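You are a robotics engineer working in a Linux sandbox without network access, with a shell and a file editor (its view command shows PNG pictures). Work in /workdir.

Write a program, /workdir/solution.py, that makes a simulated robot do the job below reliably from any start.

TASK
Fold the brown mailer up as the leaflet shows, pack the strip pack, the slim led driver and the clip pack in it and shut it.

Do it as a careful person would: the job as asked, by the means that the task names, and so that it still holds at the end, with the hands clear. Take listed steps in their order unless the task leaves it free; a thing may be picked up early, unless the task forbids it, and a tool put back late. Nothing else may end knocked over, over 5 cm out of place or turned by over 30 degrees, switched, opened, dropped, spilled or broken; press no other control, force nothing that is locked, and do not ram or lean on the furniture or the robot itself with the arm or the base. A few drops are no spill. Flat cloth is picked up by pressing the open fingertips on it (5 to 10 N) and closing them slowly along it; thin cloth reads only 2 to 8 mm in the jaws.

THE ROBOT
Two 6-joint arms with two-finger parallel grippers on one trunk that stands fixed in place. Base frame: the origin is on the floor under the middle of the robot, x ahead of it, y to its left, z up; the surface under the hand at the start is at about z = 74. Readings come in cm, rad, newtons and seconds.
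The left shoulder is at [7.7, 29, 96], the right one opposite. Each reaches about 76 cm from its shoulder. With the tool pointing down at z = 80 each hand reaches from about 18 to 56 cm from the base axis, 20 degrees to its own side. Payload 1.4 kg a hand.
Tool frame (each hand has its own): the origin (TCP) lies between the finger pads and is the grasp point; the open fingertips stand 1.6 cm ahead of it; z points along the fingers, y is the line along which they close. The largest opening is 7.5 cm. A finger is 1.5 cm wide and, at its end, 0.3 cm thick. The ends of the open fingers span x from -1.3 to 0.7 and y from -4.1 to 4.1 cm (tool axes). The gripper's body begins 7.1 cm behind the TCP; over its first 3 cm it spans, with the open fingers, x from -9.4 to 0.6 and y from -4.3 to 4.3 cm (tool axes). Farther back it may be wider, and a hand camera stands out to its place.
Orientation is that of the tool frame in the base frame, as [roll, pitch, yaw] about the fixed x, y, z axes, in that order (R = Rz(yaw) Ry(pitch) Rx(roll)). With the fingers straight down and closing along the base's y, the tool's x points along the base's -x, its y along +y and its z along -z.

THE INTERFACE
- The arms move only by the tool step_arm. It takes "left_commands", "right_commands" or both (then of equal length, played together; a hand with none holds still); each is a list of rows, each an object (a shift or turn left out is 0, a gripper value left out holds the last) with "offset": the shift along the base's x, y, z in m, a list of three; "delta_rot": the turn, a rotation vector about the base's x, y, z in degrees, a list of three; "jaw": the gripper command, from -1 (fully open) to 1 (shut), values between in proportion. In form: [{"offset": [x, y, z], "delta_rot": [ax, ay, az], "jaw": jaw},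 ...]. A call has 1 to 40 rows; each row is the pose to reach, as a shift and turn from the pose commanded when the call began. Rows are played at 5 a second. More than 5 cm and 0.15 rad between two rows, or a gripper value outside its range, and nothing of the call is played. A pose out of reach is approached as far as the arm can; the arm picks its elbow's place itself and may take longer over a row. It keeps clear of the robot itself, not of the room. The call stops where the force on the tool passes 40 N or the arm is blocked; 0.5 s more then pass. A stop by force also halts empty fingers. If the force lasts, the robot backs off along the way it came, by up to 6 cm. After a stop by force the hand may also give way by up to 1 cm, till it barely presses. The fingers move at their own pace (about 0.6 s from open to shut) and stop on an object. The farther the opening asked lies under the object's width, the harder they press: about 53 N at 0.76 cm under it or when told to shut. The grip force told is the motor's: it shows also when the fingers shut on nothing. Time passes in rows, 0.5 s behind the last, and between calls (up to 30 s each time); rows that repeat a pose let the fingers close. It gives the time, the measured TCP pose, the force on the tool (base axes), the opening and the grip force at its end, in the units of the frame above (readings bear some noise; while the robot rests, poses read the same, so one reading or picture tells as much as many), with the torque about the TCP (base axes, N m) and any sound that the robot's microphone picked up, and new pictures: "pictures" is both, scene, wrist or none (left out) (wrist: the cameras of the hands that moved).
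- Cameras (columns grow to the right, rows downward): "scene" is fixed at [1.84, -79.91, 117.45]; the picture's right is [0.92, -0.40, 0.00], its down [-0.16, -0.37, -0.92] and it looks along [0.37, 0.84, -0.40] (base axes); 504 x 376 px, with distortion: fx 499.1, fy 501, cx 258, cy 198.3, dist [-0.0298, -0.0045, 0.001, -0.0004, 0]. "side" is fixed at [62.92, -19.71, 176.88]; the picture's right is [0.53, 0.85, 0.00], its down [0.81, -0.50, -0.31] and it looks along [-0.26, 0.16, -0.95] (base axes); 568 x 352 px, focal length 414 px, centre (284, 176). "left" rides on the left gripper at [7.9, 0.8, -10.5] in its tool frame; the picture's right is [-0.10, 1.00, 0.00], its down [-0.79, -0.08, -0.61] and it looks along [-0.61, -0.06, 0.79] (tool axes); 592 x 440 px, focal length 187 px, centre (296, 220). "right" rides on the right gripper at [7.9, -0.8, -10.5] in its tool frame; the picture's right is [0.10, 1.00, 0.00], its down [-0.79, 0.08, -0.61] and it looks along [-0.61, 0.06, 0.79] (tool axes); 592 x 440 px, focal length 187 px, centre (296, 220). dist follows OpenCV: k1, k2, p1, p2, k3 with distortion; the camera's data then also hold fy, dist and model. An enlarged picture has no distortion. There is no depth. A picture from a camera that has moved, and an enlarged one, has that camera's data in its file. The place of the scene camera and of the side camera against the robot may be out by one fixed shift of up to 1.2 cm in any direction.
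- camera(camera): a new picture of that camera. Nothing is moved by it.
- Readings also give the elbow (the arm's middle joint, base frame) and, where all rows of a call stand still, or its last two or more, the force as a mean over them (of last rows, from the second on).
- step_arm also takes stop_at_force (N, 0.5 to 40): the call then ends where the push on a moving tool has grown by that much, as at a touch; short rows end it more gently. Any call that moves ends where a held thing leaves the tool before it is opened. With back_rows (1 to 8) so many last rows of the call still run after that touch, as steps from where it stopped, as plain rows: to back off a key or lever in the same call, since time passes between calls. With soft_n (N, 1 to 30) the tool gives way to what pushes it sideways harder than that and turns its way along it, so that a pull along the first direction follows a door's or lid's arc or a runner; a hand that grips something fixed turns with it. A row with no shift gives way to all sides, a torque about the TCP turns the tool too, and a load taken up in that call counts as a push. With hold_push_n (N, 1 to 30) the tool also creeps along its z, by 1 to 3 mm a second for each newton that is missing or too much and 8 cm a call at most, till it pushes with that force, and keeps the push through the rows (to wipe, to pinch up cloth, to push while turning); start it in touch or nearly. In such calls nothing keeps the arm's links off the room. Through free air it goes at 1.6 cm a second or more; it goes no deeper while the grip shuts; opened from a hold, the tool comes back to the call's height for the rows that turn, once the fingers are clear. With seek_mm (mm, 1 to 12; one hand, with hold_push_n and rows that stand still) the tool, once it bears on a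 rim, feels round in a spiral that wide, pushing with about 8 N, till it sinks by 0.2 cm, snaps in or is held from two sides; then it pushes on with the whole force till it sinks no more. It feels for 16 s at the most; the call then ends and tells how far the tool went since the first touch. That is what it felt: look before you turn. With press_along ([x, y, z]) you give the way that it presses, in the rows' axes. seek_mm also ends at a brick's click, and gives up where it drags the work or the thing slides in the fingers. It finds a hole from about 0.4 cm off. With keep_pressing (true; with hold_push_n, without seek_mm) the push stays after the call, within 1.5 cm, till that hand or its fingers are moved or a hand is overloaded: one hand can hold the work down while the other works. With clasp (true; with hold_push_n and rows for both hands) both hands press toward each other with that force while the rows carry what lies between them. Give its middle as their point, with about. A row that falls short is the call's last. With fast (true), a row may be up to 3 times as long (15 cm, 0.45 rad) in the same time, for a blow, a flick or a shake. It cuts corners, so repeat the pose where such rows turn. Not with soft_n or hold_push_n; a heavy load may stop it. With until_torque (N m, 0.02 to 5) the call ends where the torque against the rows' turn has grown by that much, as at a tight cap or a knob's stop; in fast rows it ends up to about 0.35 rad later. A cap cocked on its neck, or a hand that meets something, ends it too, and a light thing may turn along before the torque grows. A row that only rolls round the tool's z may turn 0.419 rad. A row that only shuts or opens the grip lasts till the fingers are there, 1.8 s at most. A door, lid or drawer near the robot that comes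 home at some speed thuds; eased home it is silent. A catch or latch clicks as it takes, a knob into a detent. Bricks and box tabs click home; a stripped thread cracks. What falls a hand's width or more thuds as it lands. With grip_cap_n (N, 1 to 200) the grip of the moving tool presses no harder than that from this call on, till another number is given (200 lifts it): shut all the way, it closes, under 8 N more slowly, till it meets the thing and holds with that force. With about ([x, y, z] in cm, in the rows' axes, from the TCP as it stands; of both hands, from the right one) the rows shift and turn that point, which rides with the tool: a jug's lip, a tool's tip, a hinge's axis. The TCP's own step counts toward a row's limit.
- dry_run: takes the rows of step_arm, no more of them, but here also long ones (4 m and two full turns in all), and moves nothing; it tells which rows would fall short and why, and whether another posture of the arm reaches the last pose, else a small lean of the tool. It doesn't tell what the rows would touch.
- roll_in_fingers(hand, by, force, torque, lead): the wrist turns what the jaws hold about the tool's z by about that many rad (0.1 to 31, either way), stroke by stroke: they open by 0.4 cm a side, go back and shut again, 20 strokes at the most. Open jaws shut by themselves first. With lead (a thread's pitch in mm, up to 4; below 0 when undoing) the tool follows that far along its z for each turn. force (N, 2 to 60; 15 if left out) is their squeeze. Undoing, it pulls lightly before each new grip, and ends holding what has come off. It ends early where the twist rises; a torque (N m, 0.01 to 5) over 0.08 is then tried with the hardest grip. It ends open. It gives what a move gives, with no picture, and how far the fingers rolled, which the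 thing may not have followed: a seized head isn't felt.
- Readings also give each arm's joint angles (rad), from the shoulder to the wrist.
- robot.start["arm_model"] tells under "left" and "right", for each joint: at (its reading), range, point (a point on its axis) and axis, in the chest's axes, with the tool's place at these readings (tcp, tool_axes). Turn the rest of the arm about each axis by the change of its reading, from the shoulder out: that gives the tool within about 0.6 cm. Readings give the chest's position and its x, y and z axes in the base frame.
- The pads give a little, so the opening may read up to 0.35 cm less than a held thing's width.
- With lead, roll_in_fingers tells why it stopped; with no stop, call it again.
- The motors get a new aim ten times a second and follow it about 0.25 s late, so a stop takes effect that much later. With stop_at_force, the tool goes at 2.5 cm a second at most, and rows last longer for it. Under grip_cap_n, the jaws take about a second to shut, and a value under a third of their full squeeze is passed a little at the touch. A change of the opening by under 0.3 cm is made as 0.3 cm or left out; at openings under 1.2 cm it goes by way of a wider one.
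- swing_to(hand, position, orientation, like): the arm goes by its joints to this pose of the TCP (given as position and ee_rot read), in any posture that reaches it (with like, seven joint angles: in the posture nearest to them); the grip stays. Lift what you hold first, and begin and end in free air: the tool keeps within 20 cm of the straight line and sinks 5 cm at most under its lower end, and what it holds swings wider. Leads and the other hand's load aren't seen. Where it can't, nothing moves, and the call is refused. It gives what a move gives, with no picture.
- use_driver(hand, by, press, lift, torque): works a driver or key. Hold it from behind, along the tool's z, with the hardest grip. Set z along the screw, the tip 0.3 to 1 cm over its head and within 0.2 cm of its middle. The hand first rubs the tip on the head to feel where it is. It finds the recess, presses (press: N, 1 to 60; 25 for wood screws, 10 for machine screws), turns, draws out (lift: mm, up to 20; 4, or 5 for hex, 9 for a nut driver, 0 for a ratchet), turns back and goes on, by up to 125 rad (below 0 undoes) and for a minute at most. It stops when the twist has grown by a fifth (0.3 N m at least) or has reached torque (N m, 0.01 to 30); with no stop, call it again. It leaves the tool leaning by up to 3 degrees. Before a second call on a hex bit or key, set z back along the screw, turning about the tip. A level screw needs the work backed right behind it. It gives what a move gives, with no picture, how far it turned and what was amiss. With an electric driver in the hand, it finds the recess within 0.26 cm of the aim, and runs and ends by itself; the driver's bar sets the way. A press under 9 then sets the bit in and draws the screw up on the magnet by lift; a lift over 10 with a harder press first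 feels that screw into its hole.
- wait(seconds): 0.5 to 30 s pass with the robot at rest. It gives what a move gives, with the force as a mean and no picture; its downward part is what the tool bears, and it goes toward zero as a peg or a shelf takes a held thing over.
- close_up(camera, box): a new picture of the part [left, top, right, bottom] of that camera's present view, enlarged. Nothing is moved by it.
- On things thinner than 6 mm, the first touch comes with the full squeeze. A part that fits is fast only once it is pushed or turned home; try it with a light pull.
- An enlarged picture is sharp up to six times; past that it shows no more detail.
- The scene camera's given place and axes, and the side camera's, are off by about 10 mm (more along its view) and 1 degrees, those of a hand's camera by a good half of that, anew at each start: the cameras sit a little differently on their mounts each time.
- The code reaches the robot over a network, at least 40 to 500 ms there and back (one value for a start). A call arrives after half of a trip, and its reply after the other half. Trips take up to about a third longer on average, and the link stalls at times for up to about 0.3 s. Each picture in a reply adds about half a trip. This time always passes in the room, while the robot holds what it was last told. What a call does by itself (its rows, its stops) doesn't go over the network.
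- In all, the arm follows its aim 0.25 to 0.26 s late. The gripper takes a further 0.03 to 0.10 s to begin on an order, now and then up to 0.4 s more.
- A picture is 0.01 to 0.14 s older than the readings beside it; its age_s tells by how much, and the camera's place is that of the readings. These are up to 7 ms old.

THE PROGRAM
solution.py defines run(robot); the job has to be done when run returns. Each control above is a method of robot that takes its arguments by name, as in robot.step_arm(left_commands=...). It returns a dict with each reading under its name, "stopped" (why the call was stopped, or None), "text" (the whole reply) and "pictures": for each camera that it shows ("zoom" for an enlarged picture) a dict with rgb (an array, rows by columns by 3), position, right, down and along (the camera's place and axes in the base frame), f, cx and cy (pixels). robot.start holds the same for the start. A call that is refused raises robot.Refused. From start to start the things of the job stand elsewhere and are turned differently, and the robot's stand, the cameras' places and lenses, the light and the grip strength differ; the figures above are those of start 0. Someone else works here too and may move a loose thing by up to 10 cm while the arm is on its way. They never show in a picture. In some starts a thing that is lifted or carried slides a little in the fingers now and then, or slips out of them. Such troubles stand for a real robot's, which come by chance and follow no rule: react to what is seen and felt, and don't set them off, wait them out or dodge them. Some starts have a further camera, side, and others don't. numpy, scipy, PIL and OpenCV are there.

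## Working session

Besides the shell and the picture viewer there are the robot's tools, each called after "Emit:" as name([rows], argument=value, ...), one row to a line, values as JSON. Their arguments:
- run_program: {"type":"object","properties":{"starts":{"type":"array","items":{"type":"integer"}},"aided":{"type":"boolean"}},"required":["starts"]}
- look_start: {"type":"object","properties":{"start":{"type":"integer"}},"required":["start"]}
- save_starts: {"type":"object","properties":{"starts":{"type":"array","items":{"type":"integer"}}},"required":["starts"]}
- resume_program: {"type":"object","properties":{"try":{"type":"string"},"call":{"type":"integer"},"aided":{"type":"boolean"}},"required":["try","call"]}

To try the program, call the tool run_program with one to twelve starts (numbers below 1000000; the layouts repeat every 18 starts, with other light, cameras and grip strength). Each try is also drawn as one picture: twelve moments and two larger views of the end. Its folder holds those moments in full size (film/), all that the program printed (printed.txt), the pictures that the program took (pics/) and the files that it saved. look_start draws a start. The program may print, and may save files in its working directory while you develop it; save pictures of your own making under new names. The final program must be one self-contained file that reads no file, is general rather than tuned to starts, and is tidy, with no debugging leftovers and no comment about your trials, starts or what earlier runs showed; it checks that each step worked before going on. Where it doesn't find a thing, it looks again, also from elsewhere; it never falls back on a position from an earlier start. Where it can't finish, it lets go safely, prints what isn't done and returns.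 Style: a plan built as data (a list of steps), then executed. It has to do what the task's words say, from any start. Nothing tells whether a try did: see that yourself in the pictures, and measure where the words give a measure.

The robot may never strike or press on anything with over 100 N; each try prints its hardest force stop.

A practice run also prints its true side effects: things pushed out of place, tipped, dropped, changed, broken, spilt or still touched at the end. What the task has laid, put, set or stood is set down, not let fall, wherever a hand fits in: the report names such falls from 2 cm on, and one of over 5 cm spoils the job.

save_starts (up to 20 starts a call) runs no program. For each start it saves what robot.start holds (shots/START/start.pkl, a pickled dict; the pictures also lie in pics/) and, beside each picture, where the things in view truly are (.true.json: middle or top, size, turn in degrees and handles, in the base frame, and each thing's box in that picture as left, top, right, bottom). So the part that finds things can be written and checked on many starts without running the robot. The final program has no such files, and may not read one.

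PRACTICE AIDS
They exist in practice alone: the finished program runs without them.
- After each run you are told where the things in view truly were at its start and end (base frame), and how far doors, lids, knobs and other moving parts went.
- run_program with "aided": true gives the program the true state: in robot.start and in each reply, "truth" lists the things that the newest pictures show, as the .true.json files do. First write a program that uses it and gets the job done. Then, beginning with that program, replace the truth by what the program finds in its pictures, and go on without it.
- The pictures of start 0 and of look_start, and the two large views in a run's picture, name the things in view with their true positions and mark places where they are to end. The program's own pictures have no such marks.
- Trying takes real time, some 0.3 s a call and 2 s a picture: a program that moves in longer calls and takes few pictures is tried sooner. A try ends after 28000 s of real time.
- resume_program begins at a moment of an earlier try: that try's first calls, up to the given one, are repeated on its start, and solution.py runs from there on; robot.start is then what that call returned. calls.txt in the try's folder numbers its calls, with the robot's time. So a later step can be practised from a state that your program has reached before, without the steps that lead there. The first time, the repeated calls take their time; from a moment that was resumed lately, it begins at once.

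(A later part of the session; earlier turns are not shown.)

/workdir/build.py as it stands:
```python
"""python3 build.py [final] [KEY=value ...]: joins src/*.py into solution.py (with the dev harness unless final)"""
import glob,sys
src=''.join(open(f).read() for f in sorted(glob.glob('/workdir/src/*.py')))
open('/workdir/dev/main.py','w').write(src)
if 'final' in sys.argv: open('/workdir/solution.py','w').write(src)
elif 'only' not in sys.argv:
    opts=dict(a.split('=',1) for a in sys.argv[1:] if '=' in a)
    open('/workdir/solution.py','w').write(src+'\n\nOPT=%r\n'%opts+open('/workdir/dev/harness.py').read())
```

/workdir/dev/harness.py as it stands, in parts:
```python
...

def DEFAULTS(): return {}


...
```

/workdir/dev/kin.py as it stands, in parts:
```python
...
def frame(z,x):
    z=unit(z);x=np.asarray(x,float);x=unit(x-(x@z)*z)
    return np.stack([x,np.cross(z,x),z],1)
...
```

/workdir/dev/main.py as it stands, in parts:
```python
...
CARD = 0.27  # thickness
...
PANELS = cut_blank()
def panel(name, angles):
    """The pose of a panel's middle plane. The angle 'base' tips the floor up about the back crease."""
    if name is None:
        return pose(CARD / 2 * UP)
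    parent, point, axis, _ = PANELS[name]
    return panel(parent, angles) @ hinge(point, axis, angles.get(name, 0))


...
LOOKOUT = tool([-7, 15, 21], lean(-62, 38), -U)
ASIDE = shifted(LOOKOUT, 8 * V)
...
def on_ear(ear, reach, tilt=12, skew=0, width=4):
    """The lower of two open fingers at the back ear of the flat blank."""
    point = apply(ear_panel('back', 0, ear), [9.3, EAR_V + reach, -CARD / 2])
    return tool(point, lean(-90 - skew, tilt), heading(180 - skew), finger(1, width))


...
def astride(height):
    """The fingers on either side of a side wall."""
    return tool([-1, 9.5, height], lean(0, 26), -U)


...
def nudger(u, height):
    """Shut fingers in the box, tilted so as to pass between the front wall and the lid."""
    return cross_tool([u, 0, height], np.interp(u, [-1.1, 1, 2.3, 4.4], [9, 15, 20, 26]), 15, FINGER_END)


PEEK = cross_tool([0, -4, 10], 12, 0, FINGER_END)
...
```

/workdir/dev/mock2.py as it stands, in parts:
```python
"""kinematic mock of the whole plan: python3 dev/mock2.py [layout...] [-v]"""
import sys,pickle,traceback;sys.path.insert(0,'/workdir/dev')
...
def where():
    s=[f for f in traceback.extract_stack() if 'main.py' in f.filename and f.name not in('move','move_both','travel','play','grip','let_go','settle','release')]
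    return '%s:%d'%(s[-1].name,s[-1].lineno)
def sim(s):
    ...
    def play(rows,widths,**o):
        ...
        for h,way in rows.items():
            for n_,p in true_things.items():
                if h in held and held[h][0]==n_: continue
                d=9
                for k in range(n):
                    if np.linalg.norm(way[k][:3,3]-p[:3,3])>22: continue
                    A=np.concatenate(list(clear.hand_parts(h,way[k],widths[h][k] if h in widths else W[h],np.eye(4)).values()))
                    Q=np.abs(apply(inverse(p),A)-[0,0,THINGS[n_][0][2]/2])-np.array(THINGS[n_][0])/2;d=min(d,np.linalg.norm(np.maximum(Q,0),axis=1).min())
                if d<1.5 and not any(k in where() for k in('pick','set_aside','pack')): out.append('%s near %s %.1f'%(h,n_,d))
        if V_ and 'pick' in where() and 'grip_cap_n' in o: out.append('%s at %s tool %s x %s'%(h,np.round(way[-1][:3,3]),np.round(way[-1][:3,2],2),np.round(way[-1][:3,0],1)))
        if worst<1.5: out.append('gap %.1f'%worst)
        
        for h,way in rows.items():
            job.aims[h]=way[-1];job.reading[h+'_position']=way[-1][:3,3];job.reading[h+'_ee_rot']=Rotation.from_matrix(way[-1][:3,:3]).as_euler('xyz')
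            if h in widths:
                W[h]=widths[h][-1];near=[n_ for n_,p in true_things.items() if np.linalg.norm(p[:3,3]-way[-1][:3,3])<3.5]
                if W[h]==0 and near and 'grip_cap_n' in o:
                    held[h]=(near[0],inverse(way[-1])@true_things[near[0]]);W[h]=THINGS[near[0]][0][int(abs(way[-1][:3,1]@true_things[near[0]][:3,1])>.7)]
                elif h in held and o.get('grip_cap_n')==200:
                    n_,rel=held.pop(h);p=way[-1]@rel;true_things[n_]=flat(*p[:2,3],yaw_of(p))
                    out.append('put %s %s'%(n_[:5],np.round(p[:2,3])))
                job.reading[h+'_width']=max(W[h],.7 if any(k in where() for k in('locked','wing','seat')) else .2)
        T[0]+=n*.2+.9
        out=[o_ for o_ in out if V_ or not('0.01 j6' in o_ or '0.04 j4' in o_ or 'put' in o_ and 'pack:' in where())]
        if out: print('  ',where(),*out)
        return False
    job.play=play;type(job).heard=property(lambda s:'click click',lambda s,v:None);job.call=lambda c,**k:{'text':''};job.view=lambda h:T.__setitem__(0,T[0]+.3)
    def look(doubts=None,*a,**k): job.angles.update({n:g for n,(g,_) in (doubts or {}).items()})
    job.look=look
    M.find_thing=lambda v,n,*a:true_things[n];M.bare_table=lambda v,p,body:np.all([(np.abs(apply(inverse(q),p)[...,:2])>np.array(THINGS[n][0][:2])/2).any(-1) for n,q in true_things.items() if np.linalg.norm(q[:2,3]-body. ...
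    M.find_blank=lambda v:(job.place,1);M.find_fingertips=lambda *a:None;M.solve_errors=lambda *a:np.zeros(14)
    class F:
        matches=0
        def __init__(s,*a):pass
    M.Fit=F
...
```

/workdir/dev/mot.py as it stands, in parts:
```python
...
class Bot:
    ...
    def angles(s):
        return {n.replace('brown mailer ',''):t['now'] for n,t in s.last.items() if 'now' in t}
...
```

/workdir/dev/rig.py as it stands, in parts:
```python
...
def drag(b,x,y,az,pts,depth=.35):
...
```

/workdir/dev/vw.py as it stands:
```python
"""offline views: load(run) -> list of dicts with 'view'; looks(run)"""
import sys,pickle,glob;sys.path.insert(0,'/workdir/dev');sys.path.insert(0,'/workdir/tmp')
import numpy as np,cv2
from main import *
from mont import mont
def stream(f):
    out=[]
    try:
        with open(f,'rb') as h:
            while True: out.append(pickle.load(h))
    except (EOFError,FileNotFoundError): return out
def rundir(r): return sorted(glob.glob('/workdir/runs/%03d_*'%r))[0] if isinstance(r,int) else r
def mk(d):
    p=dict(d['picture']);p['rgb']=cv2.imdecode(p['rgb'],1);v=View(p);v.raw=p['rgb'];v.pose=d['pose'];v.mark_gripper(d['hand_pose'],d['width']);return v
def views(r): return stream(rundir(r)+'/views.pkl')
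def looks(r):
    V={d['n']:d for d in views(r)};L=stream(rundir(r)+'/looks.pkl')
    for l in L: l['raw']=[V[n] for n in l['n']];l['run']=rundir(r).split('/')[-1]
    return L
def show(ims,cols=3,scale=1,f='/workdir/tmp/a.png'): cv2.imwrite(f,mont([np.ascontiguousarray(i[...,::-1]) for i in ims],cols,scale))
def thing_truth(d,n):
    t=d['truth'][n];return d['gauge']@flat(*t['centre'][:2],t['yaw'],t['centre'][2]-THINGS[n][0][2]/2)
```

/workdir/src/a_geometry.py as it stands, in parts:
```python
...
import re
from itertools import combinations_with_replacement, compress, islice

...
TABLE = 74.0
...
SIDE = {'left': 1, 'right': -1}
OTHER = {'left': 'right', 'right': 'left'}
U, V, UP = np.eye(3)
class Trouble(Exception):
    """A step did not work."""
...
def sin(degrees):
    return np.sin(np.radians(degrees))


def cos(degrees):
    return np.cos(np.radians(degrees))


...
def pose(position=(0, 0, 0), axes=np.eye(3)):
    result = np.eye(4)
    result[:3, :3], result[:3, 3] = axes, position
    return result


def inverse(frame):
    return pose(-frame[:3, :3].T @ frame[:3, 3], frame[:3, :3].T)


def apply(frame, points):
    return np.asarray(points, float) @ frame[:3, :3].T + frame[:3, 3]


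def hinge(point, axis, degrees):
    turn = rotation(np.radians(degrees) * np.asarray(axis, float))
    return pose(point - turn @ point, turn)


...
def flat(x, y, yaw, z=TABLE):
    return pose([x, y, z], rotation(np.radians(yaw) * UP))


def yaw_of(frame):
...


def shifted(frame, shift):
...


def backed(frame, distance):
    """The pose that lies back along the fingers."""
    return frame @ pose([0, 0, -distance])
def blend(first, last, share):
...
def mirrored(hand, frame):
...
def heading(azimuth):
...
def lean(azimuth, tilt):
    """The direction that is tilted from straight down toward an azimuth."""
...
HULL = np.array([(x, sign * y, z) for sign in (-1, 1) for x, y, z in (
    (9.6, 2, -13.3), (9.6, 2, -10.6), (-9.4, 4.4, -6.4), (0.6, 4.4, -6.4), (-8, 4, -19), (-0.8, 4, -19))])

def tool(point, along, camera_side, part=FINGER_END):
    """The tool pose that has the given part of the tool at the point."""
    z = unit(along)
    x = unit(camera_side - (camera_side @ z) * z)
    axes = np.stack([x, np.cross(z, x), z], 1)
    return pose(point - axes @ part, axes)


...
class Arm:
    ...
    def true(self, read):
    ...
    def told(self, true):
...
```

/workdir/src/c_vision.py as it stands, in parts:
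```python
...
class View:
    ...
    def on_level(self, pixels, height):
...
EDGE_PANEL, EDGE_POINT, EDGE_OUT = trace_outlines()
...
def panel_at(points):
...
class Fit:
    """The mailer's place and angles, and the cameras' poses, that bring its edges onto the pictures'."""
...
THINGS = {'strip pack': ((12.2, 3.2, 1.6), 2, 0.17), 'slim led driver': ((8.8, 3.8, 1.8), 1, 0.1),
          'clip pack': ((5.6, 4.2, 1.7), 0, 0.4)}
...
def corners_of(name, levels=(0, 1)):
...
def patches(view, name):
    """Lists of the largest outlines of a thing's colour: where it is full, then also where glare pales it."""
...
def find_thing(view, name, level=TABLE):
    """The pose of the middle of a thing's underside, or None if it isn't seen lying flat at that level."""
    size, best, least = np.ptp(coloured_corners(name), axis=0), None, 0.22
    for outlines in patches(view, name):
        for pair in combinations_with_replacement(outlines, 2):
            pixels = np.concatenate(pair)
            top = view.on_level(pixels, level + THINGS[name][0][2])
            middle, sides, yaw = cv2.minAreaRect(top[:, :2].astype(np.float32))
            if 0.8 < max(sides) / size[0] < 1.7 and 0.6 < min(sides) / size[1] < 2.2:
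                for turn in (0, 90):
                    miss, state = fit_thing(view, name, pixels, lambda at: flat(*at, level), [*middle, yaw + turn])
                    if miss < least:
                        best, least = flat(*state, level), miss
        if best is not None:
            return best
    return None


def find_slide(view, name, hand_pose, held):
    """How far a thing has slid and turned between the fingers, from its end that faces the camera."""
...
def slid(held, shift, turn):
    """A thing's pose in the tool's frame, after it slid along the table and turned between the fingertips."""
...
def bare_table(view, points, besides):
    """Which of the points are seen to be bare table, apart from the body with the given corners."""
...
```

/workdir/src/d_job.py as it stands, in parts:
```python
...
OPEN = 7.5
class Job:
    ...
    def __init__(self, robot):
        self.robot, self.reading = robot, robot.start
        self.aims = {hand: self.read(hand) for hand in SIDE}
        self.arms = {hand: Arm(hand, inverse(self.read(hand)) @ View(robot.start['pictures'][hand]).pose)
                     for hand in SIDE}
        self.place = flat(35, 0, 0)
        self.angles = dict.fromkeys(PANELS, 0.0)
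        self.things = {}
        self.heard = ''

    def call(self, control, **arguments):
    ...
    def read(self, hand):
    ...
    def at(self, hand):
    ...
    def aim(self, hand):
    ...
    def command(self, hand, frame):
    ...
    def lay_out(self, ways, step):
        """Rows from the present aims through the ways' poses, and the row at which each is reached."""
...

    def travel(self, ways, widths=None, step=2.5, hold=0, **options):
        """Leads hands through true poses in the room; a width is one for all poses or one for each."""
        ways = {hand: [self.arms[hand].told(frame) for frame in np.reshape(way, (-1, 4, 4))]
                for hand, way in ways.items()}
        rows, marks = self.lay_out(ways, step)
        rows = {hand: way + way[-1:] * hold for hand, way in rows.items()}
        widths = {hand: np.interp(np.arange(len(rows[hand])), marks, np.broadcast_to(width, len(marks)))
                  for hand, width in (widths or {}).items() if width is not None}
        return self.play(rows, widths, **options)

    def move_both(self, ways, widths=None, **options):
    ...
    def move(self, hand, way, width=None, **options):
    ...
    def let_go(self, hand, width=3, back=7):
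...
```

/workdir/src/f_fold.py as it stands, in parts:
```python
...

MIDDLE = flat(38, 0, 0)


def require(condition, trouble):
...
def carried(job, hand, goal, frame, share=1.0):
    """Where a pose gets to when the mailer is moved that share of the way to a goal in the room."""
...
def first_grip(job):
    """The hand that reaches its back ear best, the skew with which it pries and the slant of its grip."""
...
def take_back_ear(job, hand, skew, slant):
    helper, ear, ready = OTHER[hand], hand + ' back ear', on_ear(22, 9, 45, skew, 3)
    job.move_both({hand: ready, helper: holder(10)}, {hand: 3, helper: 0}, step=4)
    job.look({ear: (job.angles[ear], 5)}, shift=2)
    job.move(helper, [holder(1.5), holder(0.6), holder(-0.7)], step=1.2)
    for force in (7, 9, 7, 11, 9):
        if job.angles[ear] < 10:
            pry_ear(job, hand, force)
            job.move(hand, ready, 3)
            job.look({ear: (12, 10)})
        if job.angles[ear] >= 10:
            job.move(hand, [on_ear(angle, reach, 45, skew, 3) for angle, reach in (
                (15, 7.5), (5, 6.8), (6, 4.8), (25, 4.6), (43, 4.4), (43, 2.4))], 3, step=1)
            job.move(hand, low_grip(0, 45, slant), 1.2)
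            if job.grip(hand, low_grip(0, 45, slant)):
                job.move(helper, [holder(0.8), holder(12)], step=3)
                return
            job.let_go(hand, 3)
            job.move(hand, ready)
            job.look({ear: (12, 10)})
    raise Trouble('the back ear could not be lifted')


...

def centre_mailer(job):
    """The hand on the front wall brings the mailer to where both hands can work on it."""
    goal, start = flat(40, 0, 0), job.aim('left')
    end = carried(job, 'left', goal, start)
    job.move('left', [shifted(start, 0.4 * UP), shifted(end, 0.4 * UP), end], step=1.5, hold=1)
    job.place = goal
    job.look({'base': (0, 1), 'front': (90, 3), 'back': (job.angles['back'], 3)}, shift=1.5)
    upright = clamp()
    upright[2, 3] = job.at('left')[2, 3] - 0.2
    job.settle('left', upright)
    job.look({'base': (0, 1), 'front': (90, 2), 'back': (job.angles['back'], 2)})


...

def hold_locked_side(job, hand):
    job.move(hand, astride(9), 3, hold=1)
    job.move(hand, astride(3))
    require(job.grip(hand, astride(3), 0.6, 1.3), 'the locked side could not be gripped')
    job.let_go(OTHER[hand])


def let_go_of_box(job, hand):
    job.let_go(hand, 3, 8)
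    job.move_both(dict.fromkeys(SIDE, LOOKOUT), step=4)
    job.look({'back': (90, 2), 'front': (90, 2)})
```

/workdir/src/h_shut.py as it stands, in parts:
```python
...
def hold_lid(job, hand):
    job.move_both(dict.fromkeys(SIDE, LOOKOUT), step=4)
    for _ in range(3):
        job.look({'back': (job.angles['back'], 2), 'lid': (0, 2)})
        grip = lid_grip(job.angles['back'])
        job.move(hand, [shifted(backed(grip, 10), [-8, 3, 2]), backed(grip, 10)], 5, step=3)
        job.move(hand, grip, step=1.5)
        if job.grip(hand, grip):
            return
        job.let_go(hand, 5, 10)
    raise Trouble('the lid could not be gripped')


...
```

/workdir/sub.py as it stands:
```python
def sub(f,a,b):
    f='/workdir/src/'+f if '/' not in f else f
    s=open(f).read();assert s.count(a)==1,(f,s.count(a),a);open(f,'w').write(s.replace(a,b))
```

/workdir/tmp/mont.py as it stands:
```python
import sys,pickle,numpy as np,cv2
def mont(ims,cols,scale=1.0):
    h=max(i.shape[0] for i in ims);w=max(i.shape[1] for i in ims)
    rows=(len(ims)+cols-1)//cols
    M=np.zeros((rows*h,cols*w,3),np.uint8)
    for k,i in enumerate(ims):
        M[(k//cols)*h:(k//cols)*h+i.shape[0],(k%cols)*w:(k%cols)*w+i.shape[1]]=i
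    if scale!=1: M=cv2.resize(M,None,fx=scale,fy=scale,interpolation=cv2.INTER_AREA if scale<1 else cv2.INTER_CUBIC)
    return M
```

```bash
cd /workdir && cp -r src /tmp/src_080 && cat > src/g_pack.py <<'E'
# ---------------------------------------------------------------------------------- packing

SQUEEZE = 20
# For each thing: u and v where it is set down, v where it is let go, its turn, the tilt that keeps
# the hand clear of the lid, and the slant of the hand on it. v counts toward the driver's side.
BERTHS = {'strip pack': (1.7, 0, 0, -90, 18, 15), 'clip pack': (2.4, -3.2, -3.2, 0, 0, 42),
          'slim led driver': (2.8, 3.9, 2.0, -90, 22, 15)}
SEARCH = ((36, 28), (36, -28), (56, 28), (56, -28), (24, 40), (24, -40), (50, 6), (26, 10), (26, -10),
          (46, 46), (46, -46), (50, -10))


def hand_for(place):
    return 'left' if place[1, 3] > -4 else 'right'


def overlook(x, y):
    """A pose from which the hand's camera sees that part of the table."""
    tilt = np.interp(x, [24, 36, 60], [-22, 0, 28])
    return tool([np.clip(x + 3, 30, 43), np.clip(y, -44, 44), TABLE + 18], lean(0, tilt), -U)


def survey(job, x, y):
    """Looks at a part of the table from high enough to pass over the upright lid's lower half."""
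    hand = hand_for(flat(x, y, 0))
    ways = {hand: overlook(x, y)}
    if abs(job.true(OTHER[hand])[1, 3] - y) < 28:
        ways[OTHER[hand]] = overlook(36, -34 * SIDE[hand])
    job.travel(ways, {hand: OPEN}, step=4, hold=1)
    return job.view(hand)


def look_for_thing(job, name, near=None):
    """Looks where the thing should be, then over the whole table."""
    for x, y in ([near[:2, 3]] if near is not None else []) + list(SEARCH):
        if job.angles['back'] > 45 and abs(y) < 26:
            x, y = (x, 26 * SIDE[hand_for(flat(x, y, 0))]) if x > 27 else (24, y)
        view = survey(job, x, y)
        seen = {other: find_thing(view, other) for other in THINGS if other not in job.packed}
        job.things.update({other: place for other, place in seen.items() if place is not None})
        if seen[name] is not None:
            return
    raise Trouble(f'the {name} was not found')


def find_things(job):
    job.first_hand = first_grip(job)[0]
    for name in THINGS:
        if name not in job.things:
            look_for_thing(job, name)


def thing_grip(turn, slant, tilt=0, shift=0):
    """A grip from above in a thing's own frame; with no turn, the fingers close across its width."""
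    along = cos(slant) * lean(90, tilt) + sin(slant) * U
    height = 0.3 + 0.7 * abs(sin(slant)) + 2.6 * abs(sin(tilt))
    return flat(0, 0, turn, 0) @ tool([shift, 0, height], along, -U)


def grip_width(name, grip):
    return THINGS[name][0][0 if grip[0] % 180 else 1]


def packing_grips(name):
    return [(turn, BERTHS[name][-1], 0, 0) for turn in (0, 180)]


def all_grips(name):
    length = THINGS[name][0][0]
    turns, shifts = ((0, 180, 90, 270), (0, 1, -1)) if length < 6 else ((0, 180), (0, length / 4, -length / 4))
    return list(product(turns, (-15, 0, 15, 30, 42), (0, 8, -8, 16, -16, 24, -24), shifts))


def approach(frame):
    return [shifted(backed(frame, 8), [-0.15 * (frame[0, 3] - 35), 0, 5]), backed(frame, 8), frame]


def obstacles(job, name):
    """Points on the mailer's edges and on the things other than this one."""
    frames = np.array([job.place @ panel(part, job.angles) for part in PANELS])[EDGE_PANEL]
    points = [np.einsum('nij,nj->ni', frames[:, :3, :3], EDGE_POINT) + frames[:, :3, 3]]
    grid = np.array(list(product(np.linspace(-0.5, 0.5, 17), np.linspace(-0.5, 0.5, 7), (0.4, 1))))
    points += [apply(place, grid * THINGS[other][0]) for other, place in job.things.items()
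               if other != name and other not in job.packed]
    return np.concatenate(points)


def rank_grips(job, hand, name, place, grips):
    """The grips (turn, slant, tilt, shift) that are in reach and free, those first that keep off the room best."""
    choices, points = [], obstacles(job, name)
    points = points[np.linalg.norm(points - place[:3, 3], axis=1) < 32]
    for grip in grips:
        way = approach(place @ thing_grip(*grip))
        overhang = max(0, apply(way[-1], HULL)[:, 0].max() - max(place[0, 3] + 2, 55))
        margin = min(job.arms[hand].margin(frame) for frame in way)
        if margin > 0.12 and overhang < 6:
            gap = min(hand_gap(frame, min(OPEN, grip_width(name, grip) + 2.4), points) for frame in way)
            oddness = abs(grip[1] - 15) / 30 + abs(grip[2]) / 4 + abs(grip[3])
            choices += [(overhang + oddness - 4 * min(margin, 0.5) - 6 * min(gap, 1), grip)] * (gap > 0.25)
    return [grip for _, grip in sorted(choices)]


def hold_seen(job, hand, name, held):
    """The hand's pose in the held thing's frame as the camera sees it; None if the thing sits badly or is gone."""
    slide = find_slide(job.view(hand), name, job.true(hand), held) if job.width(hand) > 2 else None
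    if slide is None or (np.abs(slide) > [0.6 + THINGS[name][0][0] / 8, 22]).any():
        return None
    return inverse(slid(held, *(slide - np.clip(slide, [-0.3, -6], [0.3, 6]))))


def pick(job, hand, name, grips):
    """Takes a thing after a last look at it. Gives the hand's pose in the thing's frame, or None."""
    place = job.things[name]
    grip = next((grip for grip in rank_grips(job, hand, name, place, grips)[:25]
                 if job.reaches(hand, approach(place @ thing_grip(*grip)))), None)
    require(grip, f'the {name} is out of reach')
    held, width = thing_grip(*grip), grip_width(name, grip)
    job.travel({hand: approach(place @ held)[:2]}, {hand: OPEN}, step=4, hold=1)
    seen = find_thing(job.view(hand), name)
    if seen is not None and np.linalg.norm((seen - place)[:3, 3]) < 2 and abs(seen[:2, 0] @ place[:2, 0]) > cos(12):
        job.things[name] = seen = seen @ flat(0, 0, 180 * (seen[:2, 0] @ place[:2, 0] < 0), 0)
        job.travel({hand: backed(seen @ held, 4)}, {hand: min(OPEN, width + 2.4)})
        job.travel({hand: seen @ held}, step=1.5, hold=1, stop_at_force=16)
        if job.true(hand)[2, 3] < (seen @ held)[2, 3] + 0.6:
            job.travel({hand: seen @ held}, {hand: 0}, hold=5, grip_cap_n=SQUEEZE)
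            lag = (inverse(seen) @ job.true(hand) - held)[:3, 3]
            held = shifted(held, lag - (lag @ held[:3, 1]) * held[:3, 1])
            if abs(job.width(hand) - width) < 0.6 and (grip[0] % 180 or hold_seen(job, hand, name, held) is not None):
                return held
        release(job, hand)
    job.travel({hand: approach(place @ held)[1::-1]})
    look_for_thing(job, name, place)
    return None


def release(job, hand):
    job.travel({hand: job.arms[hand].true(job.aims[hand])}, {hand: job.width(hand) + 1}, hold=3, grip_cap_n=200)


def put_down(job, hand, name, place, held):
    """Sets a thing on the table, and sees where it has got to."""
    job.travel({hand: shifted(place @ held, 3 * UP)})
    if job.width(hand) > 2:
        job.travel({hand: place @ held}, step=1, hold=1, stop_at_force=16)
    release(job, hand)
    job.travel({hand: [backed(job.true(hand), 2), shifted(backed(place @ held, 2), 9 * UP)]})
    look_for_thing(job, name, place)


def in_the_way(job, name, place):
    """Whether a thing at this place lies where the mailer or the hands will pass."""
    corners = apply(place, corners_of(name, (0,)))
    around = np.concatenate([corners + 3 * heading(azimuth) for azimuth in range(0, 360, 45)])
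    swept = any((panel_at(apply(inverse(blend(job.place, MIDDLE, share)), around)) >= 0).any()
                for share in np.linspace(0, 1, 6))
    by_ear = np.abs(apply(inverse(job.place), corners)[:, :2] - [13, 20 * SIDE[job.first_hand]]) < 11
    by_box = np.abs(corners[:, :2] - [42, 0]) < [22, 32]
    return swept or by_ear.all(1).any() or by_box.all(1).any()


def is_ready(job, hand, name, place):
    """Whether a thing at this place is off the mailer's way, and can be taken from there for packing."""
    return not in_the_way(job, name, place) and any(
        (SIDE[hand] * apply(place @ thing_grip(*grip), HULL)[:, 1]).min() > 17
        for grip in rank_grips(job, hand, name, place, packing_grips(name)))


def find_parking(job, hand, name):
    """Free places for a thing, the best first, that will still do if it comes to lie a little off."""
    length, width, _ = THINGS[name][0]
    area = [(x, y, 0) for x in np.linspace(-length / 2 - 2, length / 2 + 2, 25)
            for y in np.linspace(-width / 2 - 2.5, width / 2 + 2.5, 15)]
    spots = [flat(x, y * SIDE[hand], yaw) for x in range(30, 53, 2) for y in range(35, 54, 2) for yaw in (0, -20, 20)]
    spots.sort(key=lambda spot: np.hypot(spot[0, 3] - 40, 0.6 * (abs(spot[1, 3]) - 35)) + abs(yaw_of(spot)) / 4)
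    points, body = np.array([apply(spot, area) for spot in spots]), apply(job.things[name], corners_of(name))
    bare = np.any([bare_table(survey(job, x, 42 * SIDE[hand]), points, body) for x in (44, 31)], 0).mean(1) > 0.99
    slips = [flat(x, -0.7 * SIDE[hand], yaw, 0) for x in (-0.7, 0.7) for yaw in (-5, 5)]
    spots = list(islice((spot for spot in compress(spots, bare)
                         if all(is_ready(job, hand, name, spot @ slip) for slip in slips)), 12))
    require(spots, f'there is no room to set the {name} aside')
    return spots


def set_aside(job, name):
    for _ in range(7):
        hand = hand_for(job.things[name])
        if is_ready(job, hand, name, job.things[name]):
            return
        spots = find_parking(job, hand, name)
        held = pick(job, hand, name, all_grips(name))
        if held is not None:
            spot = max((spot @ flat(0, 0, turn, 0) for spot in spots for turn in (0, 180)),
                       key=lambda place: min(0.2, job.arms[hand].margin(backed(place @ held, 3))))
            job.travel({hand: shifted(job.true(hand), 3 * UP)})
            put_down(job, hand, name, spot, held)
    raise Trouble(f'the {name} could not be set aside')


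def berth(job, hand, name, held):
    """The poses of a hand that holds a thing over the box, where it sets it down and where it lets go."""
    u, first, last, turn, tilt, _ = BERTHS[name]
    side = SIDE[hand_for(job.things['slim led driver'])]
    lowest = CARD + 0.05 + THINGS[name][0][1] / 2 * sin(tilt)
    turn = turn * SIDE[hand] + 180 * (held[0, 0] > 0)
    first, last = (mirrored(hand, hinge([u, 0, lowest], -V, tilt) @ flat(u, side * v, turn, lowest) @ held)
                   for v in (first, last))
    return shifted(first, [-2.5, 0, 8]), first, last


def put_in(job, hand, name, held):
    """Carries a thing low over the table and into the box; puts it back if it has slid in the fingers."""
    over = berth(job, hand, name, held)[0]
    way = [shifted(job.at(hand), 3 * UP), pose([over[0, 3], 21, 5.5], over[:3, :3]),
           pose([over[0, 3], 19, over[2, 3]], over[:3, :3]), over]
    job.move(hand, way)
    seen = hold_seen(job, hand, name, held)
    if seen is not None:
        over, first, last = berth(job, hand, name, seen)
        job.move(hand, [over, shifted(first, [-0.3, 0, 3]), first, last], step=1.2, hold=1, stop_at_force=16)
    if job.width(hand) < 2 or job.at(hand)[2, 3] < over[2, 3] - 4.2:
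        release(job, hand)
        job.move(hand, [shifted(job.at(hand), [-0.3, 0, 3]), over])
        return True
    job.move(hand, way[:0:-1])
    put_down(job, hand, name, job.things[name], held)
    return False


def look_into_box(job, hand, name):
    """Whether a thing's colour shows in the box, and its corners if it lies flat on the floor."""
    job.move(hand, PEEK, 6, hold=1)
    view = job.view(hand)
    box = inverse(Fit([view], job.place, job.angles, {}, 1).place)
    inside = any(len(pixels) > 25 and (np.abs(apply(box, view.on_level(pixels, TABLE + 2)).mean(0)[:2]) < [6, 9.5]).all()
                 for pixels in next(patches(view, name)))
    seen = find_thing(view, name, TABLE + CARD)
    return inside, None if seen is None else apply(box @ seen, corners_of(name))


def slide_to_front(job, hand):
    """The lid keeps a hand that holds a thing from the front of the box; shut fingers get there."""
    job.move(hand, nudger(1.5, 6), 0, hold=1)
    job.move(hand, [nudger(4.4, 3), nudger(4.4, 1), nudger(2.3, 1), nudger(1, 1.1), nudger(-1.1, 1)], step=0.8, hold=1)
    job.move(hand, [nudger(0, 1.2), nudger(0, 9)])


def pack(job, name):
    for _ in range(6):
        set_aside(job, name)
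        centre_box(job, ASIDE)
        hand = hand_for(job.things[name])
        held = pick(job, hand, name, packing_grips(name))
        if held is not None and put_in(job, hand, name, held):
            inside, corners = look_into_box(job, hand, name)
            if inside and name == 'strip pack':
                slide_to_front(job, hand)
                inside, corners = look_into_box(job, hand, name)
            job.move(hand, ASIDE, step=4)
            if inside:
                job.packed.add(name)
                return
            look_for_thing(job, name, job.things[name])
    raise Trouble(f'the {name} could not be packed')


E
python3 - <<'E'
from sub import sub
sub('a_geometry.py',"compress, islice","compress, islice, product")
sub('a_geometry.py','''def tool(point, along''','''def hand_gap(frame, width, points):
    """The least distance between a hand that is opened so wide and the points."""
    points = apply(inverse(frame), points)
    points[:, 1] = np.abs(points[:, 1])
    blocks = [((-9.4, 0, -20), (0.6, 4.4, -6.4)), ((0, 0, -13.3), (9.6, 2, -10.6))]
    blocks += [((x, width / 2, back), (0.6, width / 2 + thick, front)) for x, thick, back, front in (
        (-1.2, 0.4, 0.6, 1.6), (-2.7, 0.65, -1, 0.6), (-5.2, 1.8, -3.6, -1), (-9.4, 2.5, -6.4, -3.6))]
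    return min(np.linalg.norm(points - np.clip(points, *block), axis=1).min(initial=9) for block in blocks)


def tool(point, along''')
sub('c_vision.py',"                    if miss < least:","                    if miss < least and np.linalg.norm(state[:2] - view.pose[:2, 3]) < 36:")
sub('d_job.py',"        self.things = {}\n","        self.things, self.packed = {}, set()\n        self.first_hand = 'left'\n")
sub('d_job.py','''    def travel(self, ways''','''    def reaches(self, hand, way):
        """Whether the robot would follow a way of true poses in the room."""
        rows = self.lay_out({hand: [self.arms[hand].told(frame) for frame in way]}, 4)[0][hand]
        commands = [self.command(hand, frame) for frame in rows[::-1 - len(rows) // 40][::-1]]
        return 'fall short' not in self.call('dry_run', **{hand + '_commands': commands})['text']

    def travel(self, ways''')
sub('f_fold.py',"MIDDLE = flat(38, 0, 0)\n","MIDDLE, WORK = flat(38, 0, 0), flat(40, 0, 0)  # where the back wall is raised, and where the box is made\n")
sub('f_fold.py','''    goal, start = flat(40, 0, 0), job.aim('left')
    end = carried(job, 'left', goal, start)
    job.move('left', [shifted(start, 0.4 * UP), shifted(end, 0.4 * UP), end], step=1.5, hold=1)
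    job.place = goal
''','''    drag(job, 'left')
''')
sub('f_fold.py','''def centre_mailer(job):''','''def drag(job, hand):
    start = job.aim(hand)
    end = carried(job, hand, WORK, start)
    job.move(hand, [shifted(start, 0.4 * UP), shifted(end, 0.4 * UP), end], step=1.5, hold=1)
    job.place = WORK


def centre_mailer(job):''')
sub('f_fold.py','''def hold_locked_side(job, hand):
    job.move(hand, astride(9), 3, hold=1)
    job.move(hand, astride(3))
    require(job.grip(hand, astride(3), 0.6, 1.3), 'the locked side could not be gripped')
    job.let_go(OTHER[hand])


def let_go_of_box(job, hand):
    job.let_go(hand, 3, 8)
    job.move_both(dict.fromkeys(SIDE, LOOKOUT), step=4)
    job.look({'back': (90, 2), 'front': (90, 2)})
''','''def grip_side(job, hand):
    job.move(hand, astride(9), 3, hold=1)
    job.move(hand, astride(3))
    return job.grip(hand, astride(3), 0.6, 1.3)


def hold_locked_side(job, hand):
    require(grip_side(job, hand), 'the locked side could not be gripped')
    job.let_go(OTHER[hand])


def centre_box(job, lookout=LOOKOUT):
    """Looks at the box from both sides, and draws it back to the middle if it has been shifted."""
    for _ in range(4):
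        job.travel({hand: WORK @ mirrored(hand, lookout) for hand in SIDE}, step=4)
        job.look({'back': (90, 2), 'front': (90, 2)})
        if np.linalg.norm((job.place - WORK)[:3, 3]) < 2.2 and abs(yaw_of(job.place)) < 6:
            return
        hand = max(SIDE, key=lambda hand: job.margin(hand, [astride(3), astride(9)]))
        if grip_side(job, hand):
            drag(job, hand)
        job.let_go(hand, 3, 8)
    raise Trouble('the box could not be brought to the middle')


def let_go_of_box(job, hand):
    job.let_go(hand, 3, 8)
    centre_box(job)
''')
sub('f_fold.py',"for force in (7, 9, 7, 11, 9):","for force in (8, 9, 7, 10, 9, 11, 8, 12):")
sub('f_fold.py','''            job.move(hand, [on_ear(angle, reach, 45, skew, 3) for angle, reach in (
                (15, 7.5), (5, 6.8), (6, 4.8), (25, 4.6), (43, 4.4), (43, 2.4))], 3, step=1)
''','''            stages = ((15, 7.5, 5.5), (5, 6.8, 5.5), (6, 4.8, 5.5), (25, 4.6, 4.5), (43, 4.4, 3), (43, 2.4, 3))
            job.move(hand, [on_ear(angle, reach, 45, skew, width) for angle, reach, width in stages],
                     [width for *_, width in stages], step=1)
''')
sub('h_shut.py','''    job.move_both(dict.fromkeys(SIDE, LOOKOUT), step=4)
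    for _ in range(3):
        job.look({'back': (job.angles['back'], 2), 'lid': (0, 2)})
''','''    for _ in range(3):
        centre_box(job)
''')
s=open('dev/harness.py').read().replace("def DEFAULTS(): return {}","def DEFAULTS(): return dict(packed=set(), first_hand='left')");open('dev/harness.py','w').write(s)
s=open('dev/mock2.py').read()
s=s.replace("job.play=play;","job.play=play;job.reaches=lambda *a:True;M.seat_side=lambda *a:None;M.hold_seen=lambda j,h,n,held:held;M.look_into_box=lambda j,h,n:(j.move(h,PEEK,6) or True,None);")
s=s.replace("for k in('pick','set_aside','pack')","for k in('pick','set_aside','pack','put_')").replace("('locked','wing','seat')","('locked','wing','seat','grip_side')").replace("'pack:' in where()","'put_in:' in where()")
open('dev/mock2.py','w').write(s)
E
python3 build.py only; nproc; for s in 0 1 2 3 4 5; do (timeout 500 python3 dev/mock2.py $s $((s+6)) $((s+12)) > tmp/m$s.txt 2>&1 &) ; done; sleep 100; cat tmp/m[0-5].txt | cut -c1-150 | head -120
```

```text
2
layout 0 [ 34.  -2. -21.] ('right', 0, 22)
Traceback (most recent call last):
  File "/workdir/dev/mock2.py", line 75, in <module>
    for s in [int(a) for a in sys.argv[1:] if a.isdigit()] or range(18): sim(s)
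                                                                         ~~~^^^
  File "/workdir/dev/mock2.py", line 73, in sim
    try: step(job,*a)
         ~~~~^^^^^^^^
  File "/workdir/dev/main.py", line 1521, in set_aside
    spots = find_parking(job, hand, name)
  File "/workdir/dev/main.py", line 1510, in find_parking
    spots = list(islice((spot for spot in compress(spots, bare)
  File "/workdir/dev/main.py", line 1511, in <genexpr>
    if all(is_ready(job, hand, name, spot @ slip) for slip in slips)), 12))
       ~~~^^^^^^^^^^^^^^^^^^^^^^^^^^^^^^^^^^^^^^^^^^^^^^^^^^^^^^^^^^
  File "/workdir/dev/main.py", line 1511, in <genexpr>
    if all(is_ready(job, hand, name, spot @ slip) for slip in slips)), 12))
           ~~~~~~~~^^^^^^^^^^^^^^^^^^^^^^^^^^^^^^
  File "/workdir/dev/main.py", line 1497, in is_ready
    for grip in rank_grips(job, hand, name, place, packing_grips(name)))
                ~~~~~~~~~~^^^^^^^^^^^^^^^^^^^^^^^^^^^^^^^^^^^^^^^^^^^^^
  File "/workdir/dev/main.py", line 1431, in rank_grips
    choices += [(overhang + oddness - 4 * min(margin, 0.5) - 6 * min(gap, 1), grip)] * (gap > 0.25)
               ~~~~~~~~~~~~~~~~~~~~~~~~~~~~~~~~~~~~~~~~~~~~~~~~~~~~~~~~~~~~~~~~~~~~~~^~~~~~~~~~~~~~
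TypeError: can't multiply sequence by non-int of type 'numpy.bool'
layout 1 [ 30. -14. -14.] ('right', 0, 22)
Traceback (most recent call last):
  File "/workdir/dev/mock2.py", line 75, in <module>
    for s in [int(a) for a in sys.argv[1:] if a.isdigit()] or range(18): sim(s)
                                                                         ~~~^^^
  File "/workdir/dev/mock2.py", line 73, in sim
    try: step(job,*a)
         ~~~~^^^^^^^^
  File "/workdir/dev/main.py", line 1521, in set_aside
    spots = find_parking(job, hand, name)
  File "/workdir/dev/main.py", line 1510, in find_parking
    spots = list(islice((spot for spot in compress(spots, bare)
  File "/workdir/dev/main.py", line 1511, in <genexpr>
    if all(is_ready(job, hand, name, spot @ slip) for slip in slips)), 12))
       ~~~^^^^^^^^^^^^^^^^^^^^^^^^^^^^^^^^^^^^^^^^^^^^^^^^^^^^^^^^^^
  File "/workdir/dev/main.py", line 1511, in <genexpr>
    if all(is_ready(job, hand, name, spot @ slip) for slip in slips)), 12))
           ~~~~~~~~^^^^^^^^^^^^^^^^^^^^^^^^^^^^^^
  File "/workdir/dev/main.py", line 1497, in is_ready
    for grip in rank_grips(job, hand, name, place, packing_grips(name)))
                ~~~~~~~~~~^^^^^^^^^^^^^^^^^^^^^^^^^^^^^^^^^^^^^^^^^^^^^
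  File "/workdir/dev/main.py", line 1431, in rank_grips
    choices += [(overhang + oddness - 4 * min(margin, 0.5) - 6 * min(gap, 1), grip)] * (gap > 0.25)
               ~~~~~~~~~~~~~~~~~~~~~~~~~~~~~~~~~~~~~~~~~~~~~~~~~~~~~~~~~~~~~~~~~~~~~~^~~~~~~~~~~~~~
TypeError: can't multiply sequence by non-int of type 'numpy.bool'
layout 2 [36.  6. -7.] ('right', 0, 22)
Traceback (most recent call last):
  File "/workdir/dev/mock2.py", line 75, in <module>
    for s in [int(a) for a in sys.argv[1:] if a.isdigit()] or range(18): sim(s)
                                                                         ~~~^^^
  File "/workdir/dev/mock2.py", line 73, in sim
    try: step(job,*a)
         ~~~~^^^^^^^^
  File "/workdir/dev/main.py", line 1521, in set_aside
    spots = find_parking(job, hand, name)
  File "/workdir/dev/main.py", line 1510, in find_parking
    spots = list(islice((spot for spot in compress(spots, bare)
  File "/workdir/dev/main.py", line 1511, in <genexpr>
    if all(is_ready(job, hand, name, spot @ slip) for slip in slips)), 12))
       ~~~^^^^^^^^^^^^^^^^^^^^^^^^^^^^^^^^^^^^^^^^^^^^^^^^^^^^^^^^^^
  File "/workdir/dev/main.py", line 1511, in <genexpr>
    if all(is_ready(job, hand, name, spot @ slip) for slip in slips)), 12))
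           ~~~~~~~~^^^^^^^^^^^^^^^^^^^^^^^^^^^^^^
  File "/workdir/dev/main.py", line 1497, in is_ready
    for grip in rank_grips(job, hand, name, place, packing_grips(name)))
                ~~~~~~~~~~^^^^^^^^^^^^^^^^^^^^^^^^^^^^^^^^^^^^^^^^^^^^^
  File "/workdir/dev/main.py", line 1431, in rank_grips
    choices += [(overhang + oddness - 4 * min(margin, 0.5) - 6 * min(gap, 1), grip)] * (gap > 0.25)
               ~~~~~~~~~~~~~~~~~~~~~~~~~~~~~~~~~~~~~~~~~~~~~~~~~~~~~~~~~~~~~~~~~~~~~~^~~~~~~~~~~~~~
TypeError: can't multiply sequence by non-int of type 'numpy.bool'
layout 3 [ 27. -10. -22.] ('right', 0, 22)
Traceback (most recent call last):
  File "/workdir/dev/mock2.py", line 75, in <module>
    for s in [int(a) for a in sys.argv[1:] if a.isdigit()] or range(18): sim(s)
                                                                         ~~~^^^
  File "/workdir/dev/mock2.py", line 73, in sim
    try: step(job,*a)
         ~~~~^^^^^^^^
  File "/workdir/dev/main.py", line 1519, in set_aside
    if is_ready(job, hand, name, job.things[name]):
       ~~~~~~~~^^^^^^^^^^^^^^^^^^^^^^^^^^^^^^^^^^^
  File "/workdir/dev/main.py", line 1497, in is_ready
    for grip in rank_grips(job, hand, name, place, packing_grips(name)))
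                ~~~~~~~~~~^^^^^^^^^^^^^^^^^^^^^^^^^^^^^^^^^^^^^^^^^^^^^
  File "/workdir/dev/main.py", line 1431, in rank_grips
    choices += [(overhang + oddness - 4 * min(margin, 0.5) - 6 * min(gap, 1), grip)] * (gap > 0.25)
               ~~~~~~~~~~~~~~~~~~~~~~~~~~~~~~~~~~~~~~~~~~~~~~~~~~~~~~~~~~~~~~~~~~~~~~^~~~~~~~~~~~~~
TypeError: can't multiply sequence by non-int of type 'numpy.bool'
layout 4 [28.  2. -1.] ('right', 0, 22)
Traceback (most recent call last):
  File "/workdir/dev/mock2.py", line 75, in <module>
    for s in [int(a) for a in sys.argv[1:] if a.isdigit()] or range(18): sim(s)
                                                                         ~~~^^^
  File "/workdir/dev/mock2.py", line 73, in sim
    try: step(job,*a)
         ~~~~^^^^^^^^
  File "/workdir/dev/main.py", line 1521, in set_aside
    spots = find_parking(job, hand, name)
  File "/workdir/dev/main.py", line 1510, in find_parking
    spots = list(islice((spot for spot in compress(spots, bare)
  File "/workdir/dev/main.py", line 1511, in <genexpr>
    if all(is_ready(job, hand, name, spot @ slip) for slip in slips)), 12))
       ~~~^^^^^^^^^^^^^^^^^^^^^^^^^^^^^^^^^^^^^^^^^^^^^^^^^^^^^^^^^^
  File "/workdir/dev/main.py", line 1511, in <genexpr>
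    if all(is_ready(job, hand, name, spot @ slip) for slip in slips)), 12))
           ~~~~~~~~^^^^^^^^^^^^^^^^^^^^^^^^^^^^^^
  File "/workdir/dev/main.py", line 1497, in is_ready
    for grip in rank_grips(job, hand, name, place, packing_grips(name)))
                ~~~~~~~~~~^^^^^^^^^^^^^^^^^^^^^^^^^^^^^^^^^^^^^^^^^^^^^
  File "/workdir/dev/main.py", line 1431, in rank_grips
    choices += [(overhang + oddness - 4 * min(margin, 0.5) - 6 * min(gap, 1), grip)] * (gap > 0.25)
```

```bash
cd /workdir && python3 - <<'E'
from sub import sub
sub('g_pack.py',"""            choices += [(overhang + oddness - 4 * min(margin, 0.5) - 6 * min(gap, 1), grip)] * (gap > 0.25)
""","""            if gap > 0.25:
                choices.append((overhang + oddness - 4 * min(margin, 0.5) - 6 * min(gap, 1), grip))
""")
sub('g_pack.py','''        if job.angles['back'] > 45 and abs(y) < 26:
            x, y = (x, 26 * SIDE[hand_for(flat(x, y, 0))]) if x > 27 else (24, y)
''','')
sub('g_pack.py','''    """Looks at a part of the table from high enough to pass over the upright lid's lower half."""
    hand = hand_for(flat(x, y, 0))
''','''    """Looks at a part of the table; from the side once the lid stands up."""
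    hand = hand_for(flat(x, y, 0))
    if job.angles['back'] > 45:
        y = SIDE[hand] * max(abs(y), 26)
''')
E
python3 build.py only; (timeout 560 python3 dev/mock2.py 0 1 2 3 4 5 6 7 8 > tmp/m0.txt 2>&1 &) ; timeout 560 python3 dev/mock2.py 9 10 11 12 13 14 15 16 17 > tmp/m1.txt 2>&1; sleep 5; cat tmp/m[01].txt | grep -v "^ *[\^~]" | cut -c1-130 | awk '{k=$1 $2 $3 $4; if(/^layout/|| c[k]++<2) print}' | head -70
```

```text
layout 0 [ 34.  -2. -21.] ('right', 0, 22)
   put_down:1478 put strip [ 42. -41.]
   put_down:1478 put clip  [40. 47.]
   slide_to_front:1576 right near strip pack 0.0
   slide_to_front:1577 right near strip pack 0.0
layout 1 [ 30. -14. -14.] ('right', 0, 22)
   put_down:1478 put strip [ 42. -51.]
   put_down:1478 put slim  [40. 35.]
   put_down:1478 put clip  [40. 43.]
   slide_to_front:1576 right near strip pack 0.0
   slide_to_front:1577 right near strip pack 0.0
layout 2 [36.  6. -7.] ('right', 0, 22)
layout 3 [ 27. -10. -22.] ('right', 0, 22)
   put_down:1478 put slim  [40. 35.]
   pick:1451 gap 0.1
   pick:1455 gap 0.2
   pick:1456 gap 1.3
layout 4 [28.  2. -1.] ('right', 0, 22)
layout 5 [ 42.  -4. -17.] ('right', 0, 22)
layout 6 [ 31.  -9. -16.] ('right', 0, 22)
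layout 7 [ 31.   9. -36.] ('right', 24, 22)
   put_down:1478 put slim  [38. 39.]
   pry_ear:1039 gap 0.9
layout 8 [32.  0. 21.] ('left', 0, 22)
layout 9 [ 33. -17.   2.] ('left', 0, 22)
layout 10 [35.  0. -7.] ('right', 0, 22)
layout 11 [44. -2. -5.] ('right', 0, 0)
layout 12 [33. -3. 14.] ('left', 0, 22)
layout 13 [31.  5.  6.] ('left', 0, 22)
   put_down:1478 put clip  [48. 43.]
layout 14 [ 27.  -4. -32.] ('right', 33, 22)
   pry_ear:1039 gap 1.3
layout 15 [ 33.  -3. -13.] ('right', 0, 22)
layout 16 [ 38.   4. -25.] ('right', 0, 22)
layout 17 [ 34.   9. -32.] ('right', 0, 22)
   pry_ear:1039 gap 1.1
```

```bash
cd /workdir && python3 - <<'E'
from sub import sub
sub('g_pack.py','''    ways = {hand: overlook(x, y)}
    if abs(job.true(OTHER[hand])[1, 3] - y) < 28:
        ways[OTHER[hand]] = overlook(36, -34 * SIDE[hand])
    job.travel(ways, {hand: OPEN}, step=4, hold=1)
''','''    make_room(job, hand, y)
    job.travel({hand: overlook(x, y)}, {hand: OPEN}, step=4, hold=1)
''')
sub('g_pack.py','''def survey(job, x, y):''','''def make_room(job, hand, y):
    if SIDE[hand] * (y - job.true(OTHER[hand])[1, 3]) < 32:
        job.travel({OTHER[hand]: overlook(36, -38 * SIDE[hand])}, step=4)


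def survey(job, x, y):''')
sub('g_pack.py','''    place = job.things[name]
    grip = next(''','''    place = job.things[name]
    make_room(job, hand, place[1, 3])
    grip = next(''')
E
python3 build.py fix=1; cat > tmp/t8.py <<'E'
import sys,time;sys.path.insert(0,'/workdir/dev')
from vw import *
from collections import defaultdict
R=defaultdict(list)
for r in sorted(glob.glob('/workdir/runs/0[78][0789]_*')):
  for l in looks(r):
    a,k=l['args'];doubts=(a[0] if a else k.get('doubts')) or {};shift=k.get('shift',1.)
    vs=[mk(d) for d in l['raw']];place,ang=l['before'];ang={**ang,**{n:g for n,(g,_) in doubts.items()}};D={n:d for n,(_,d) in doubts.items()}
    f=Fit(vs,place,ang,D,shift);g=Fit(vs,place@flat(3,-4,0,0),ang,D,shift);e=xyz=inverse(f.place)@l['place'];e2=inverse(g.place)@l['place']
    R[l['title'][:16]+' '+l['where'].split(':')[0][:14]].append((f.support,f.matches,np.linalg.norm(e[:2,3]),g.support,np.linalg.norm(e2[:2,3])))
for k,v in R.items():
    v=np.array(v);w=v[v[:,4]>1]
    print('%-32s n%2d sup %.2f-%.2f m%d err max %.2f | wrong %d sup max %.2f'%(k,len(v),v[:,0].min(),v[:,0].max(),v[:,1].min(),v[:,2].max(),len(w),w[:,3].max(initial=0)))
E
python3 tmp/t8.py
```

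```text
raise the back w take_back_ear   n25 sup 0.49-0.97 m208 err max 0.41 | wrong 0 sup max 0.00
pack the strip p pack            n 6 sup 0.85-0.92 m435 err max 0.23 | wrong 4 sup max 0.39
pack the clip pa pack            n 6 sup 0.85-0.92 m422 err max 0.20 | wrong 4 sup max 0.38
pack the slim le pack            n 5 sup 0.85-0.92 m422 err max 0.23 | wrong 3 sup max 0.37
hold the lid hold_lid            n 5 sup 0.85-0.89 m396 err max 0.19 | wrong 2 sup max 0.35
fold the tuck fl fold_tuck       n 7 sup 0.90-0.92 m257 err max 0.23 | wrong 4 sup max 0.19
fold the wings fold_wings        n 5 sup 0.68-0.92 m261 err max 0.23 | wrong 4 sup max 0.25
shut the lid shut_lid            n 5 sup 0.14-0.98 m62 err max 8.64 | wrong 1 sup max 0.11
raise the back w raise_back_wal  n10 sup 0.57-0.98 m147 err max 0.47 | wrong 0 sup max 0.00
crease the back  crease_back_wa  n 5 sup 0.90-0.98 m149 err max 0.25 | wrong 5 sup max 0.52
raise the front  raise_front_wa  n10 sup 0.77-0.87 m243 err max 0.31 | wrong 0 sup max 0.00
centre the maile centre_mailer   n10 sup 0.79-0.84 m338 err max 0.23 | wrong 0 sup max 0.00
fold the right e fold_ears       n 5 sup 0.81-0.86 m334 err max 0.20 | wrong 1 sup max 0.11
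change hands change_hands        n 5 sup 0.61-0.86 m287 err max 0.29 | wrong 0 sup max 0.00
fold the left ea fold_ears       n 5 sup 0.71-0.87 m309 err max 0.24 | wrong 0 sup max 0.00
hold both walls hold_both_wall   n 5 sup 0.77-0.82 m305 err max 0.31 | wrong 0 sup max 0.00
lock the right s lock_side       n10 sup 0.74-0.84 m284 err max 0.31 | wrong 0 sup max 0.00
lock the left si lock_side       n10 sup 0.66-0.82 m253 err max 0.22 | wrong 0 sup max 0.00
let go of the bo let_go_of_box   n 5 sup 0.89-0.93 m407 err max 0.24 | wrong 0 sup max 0.00
bring the blank  take_back_ear   n 6 sup 0.68-0.96 m242 err max 0.38 | wrong 0 sup max 0.00
bring the blank  bring_blank_ne  n 2 sup 0.90-0.95 m347 err max 0.26 | wrong 0 sup max 0.00
lock the right s seat_side       n 3 sup 0.64-0.75 m210 err max 0.23 | wrong 0 sup max 0.00
lock the left si seat_side       n 4 sup 0.59-0.64 m176 err max 0.24 | wrong 3 sup max 0.07
```

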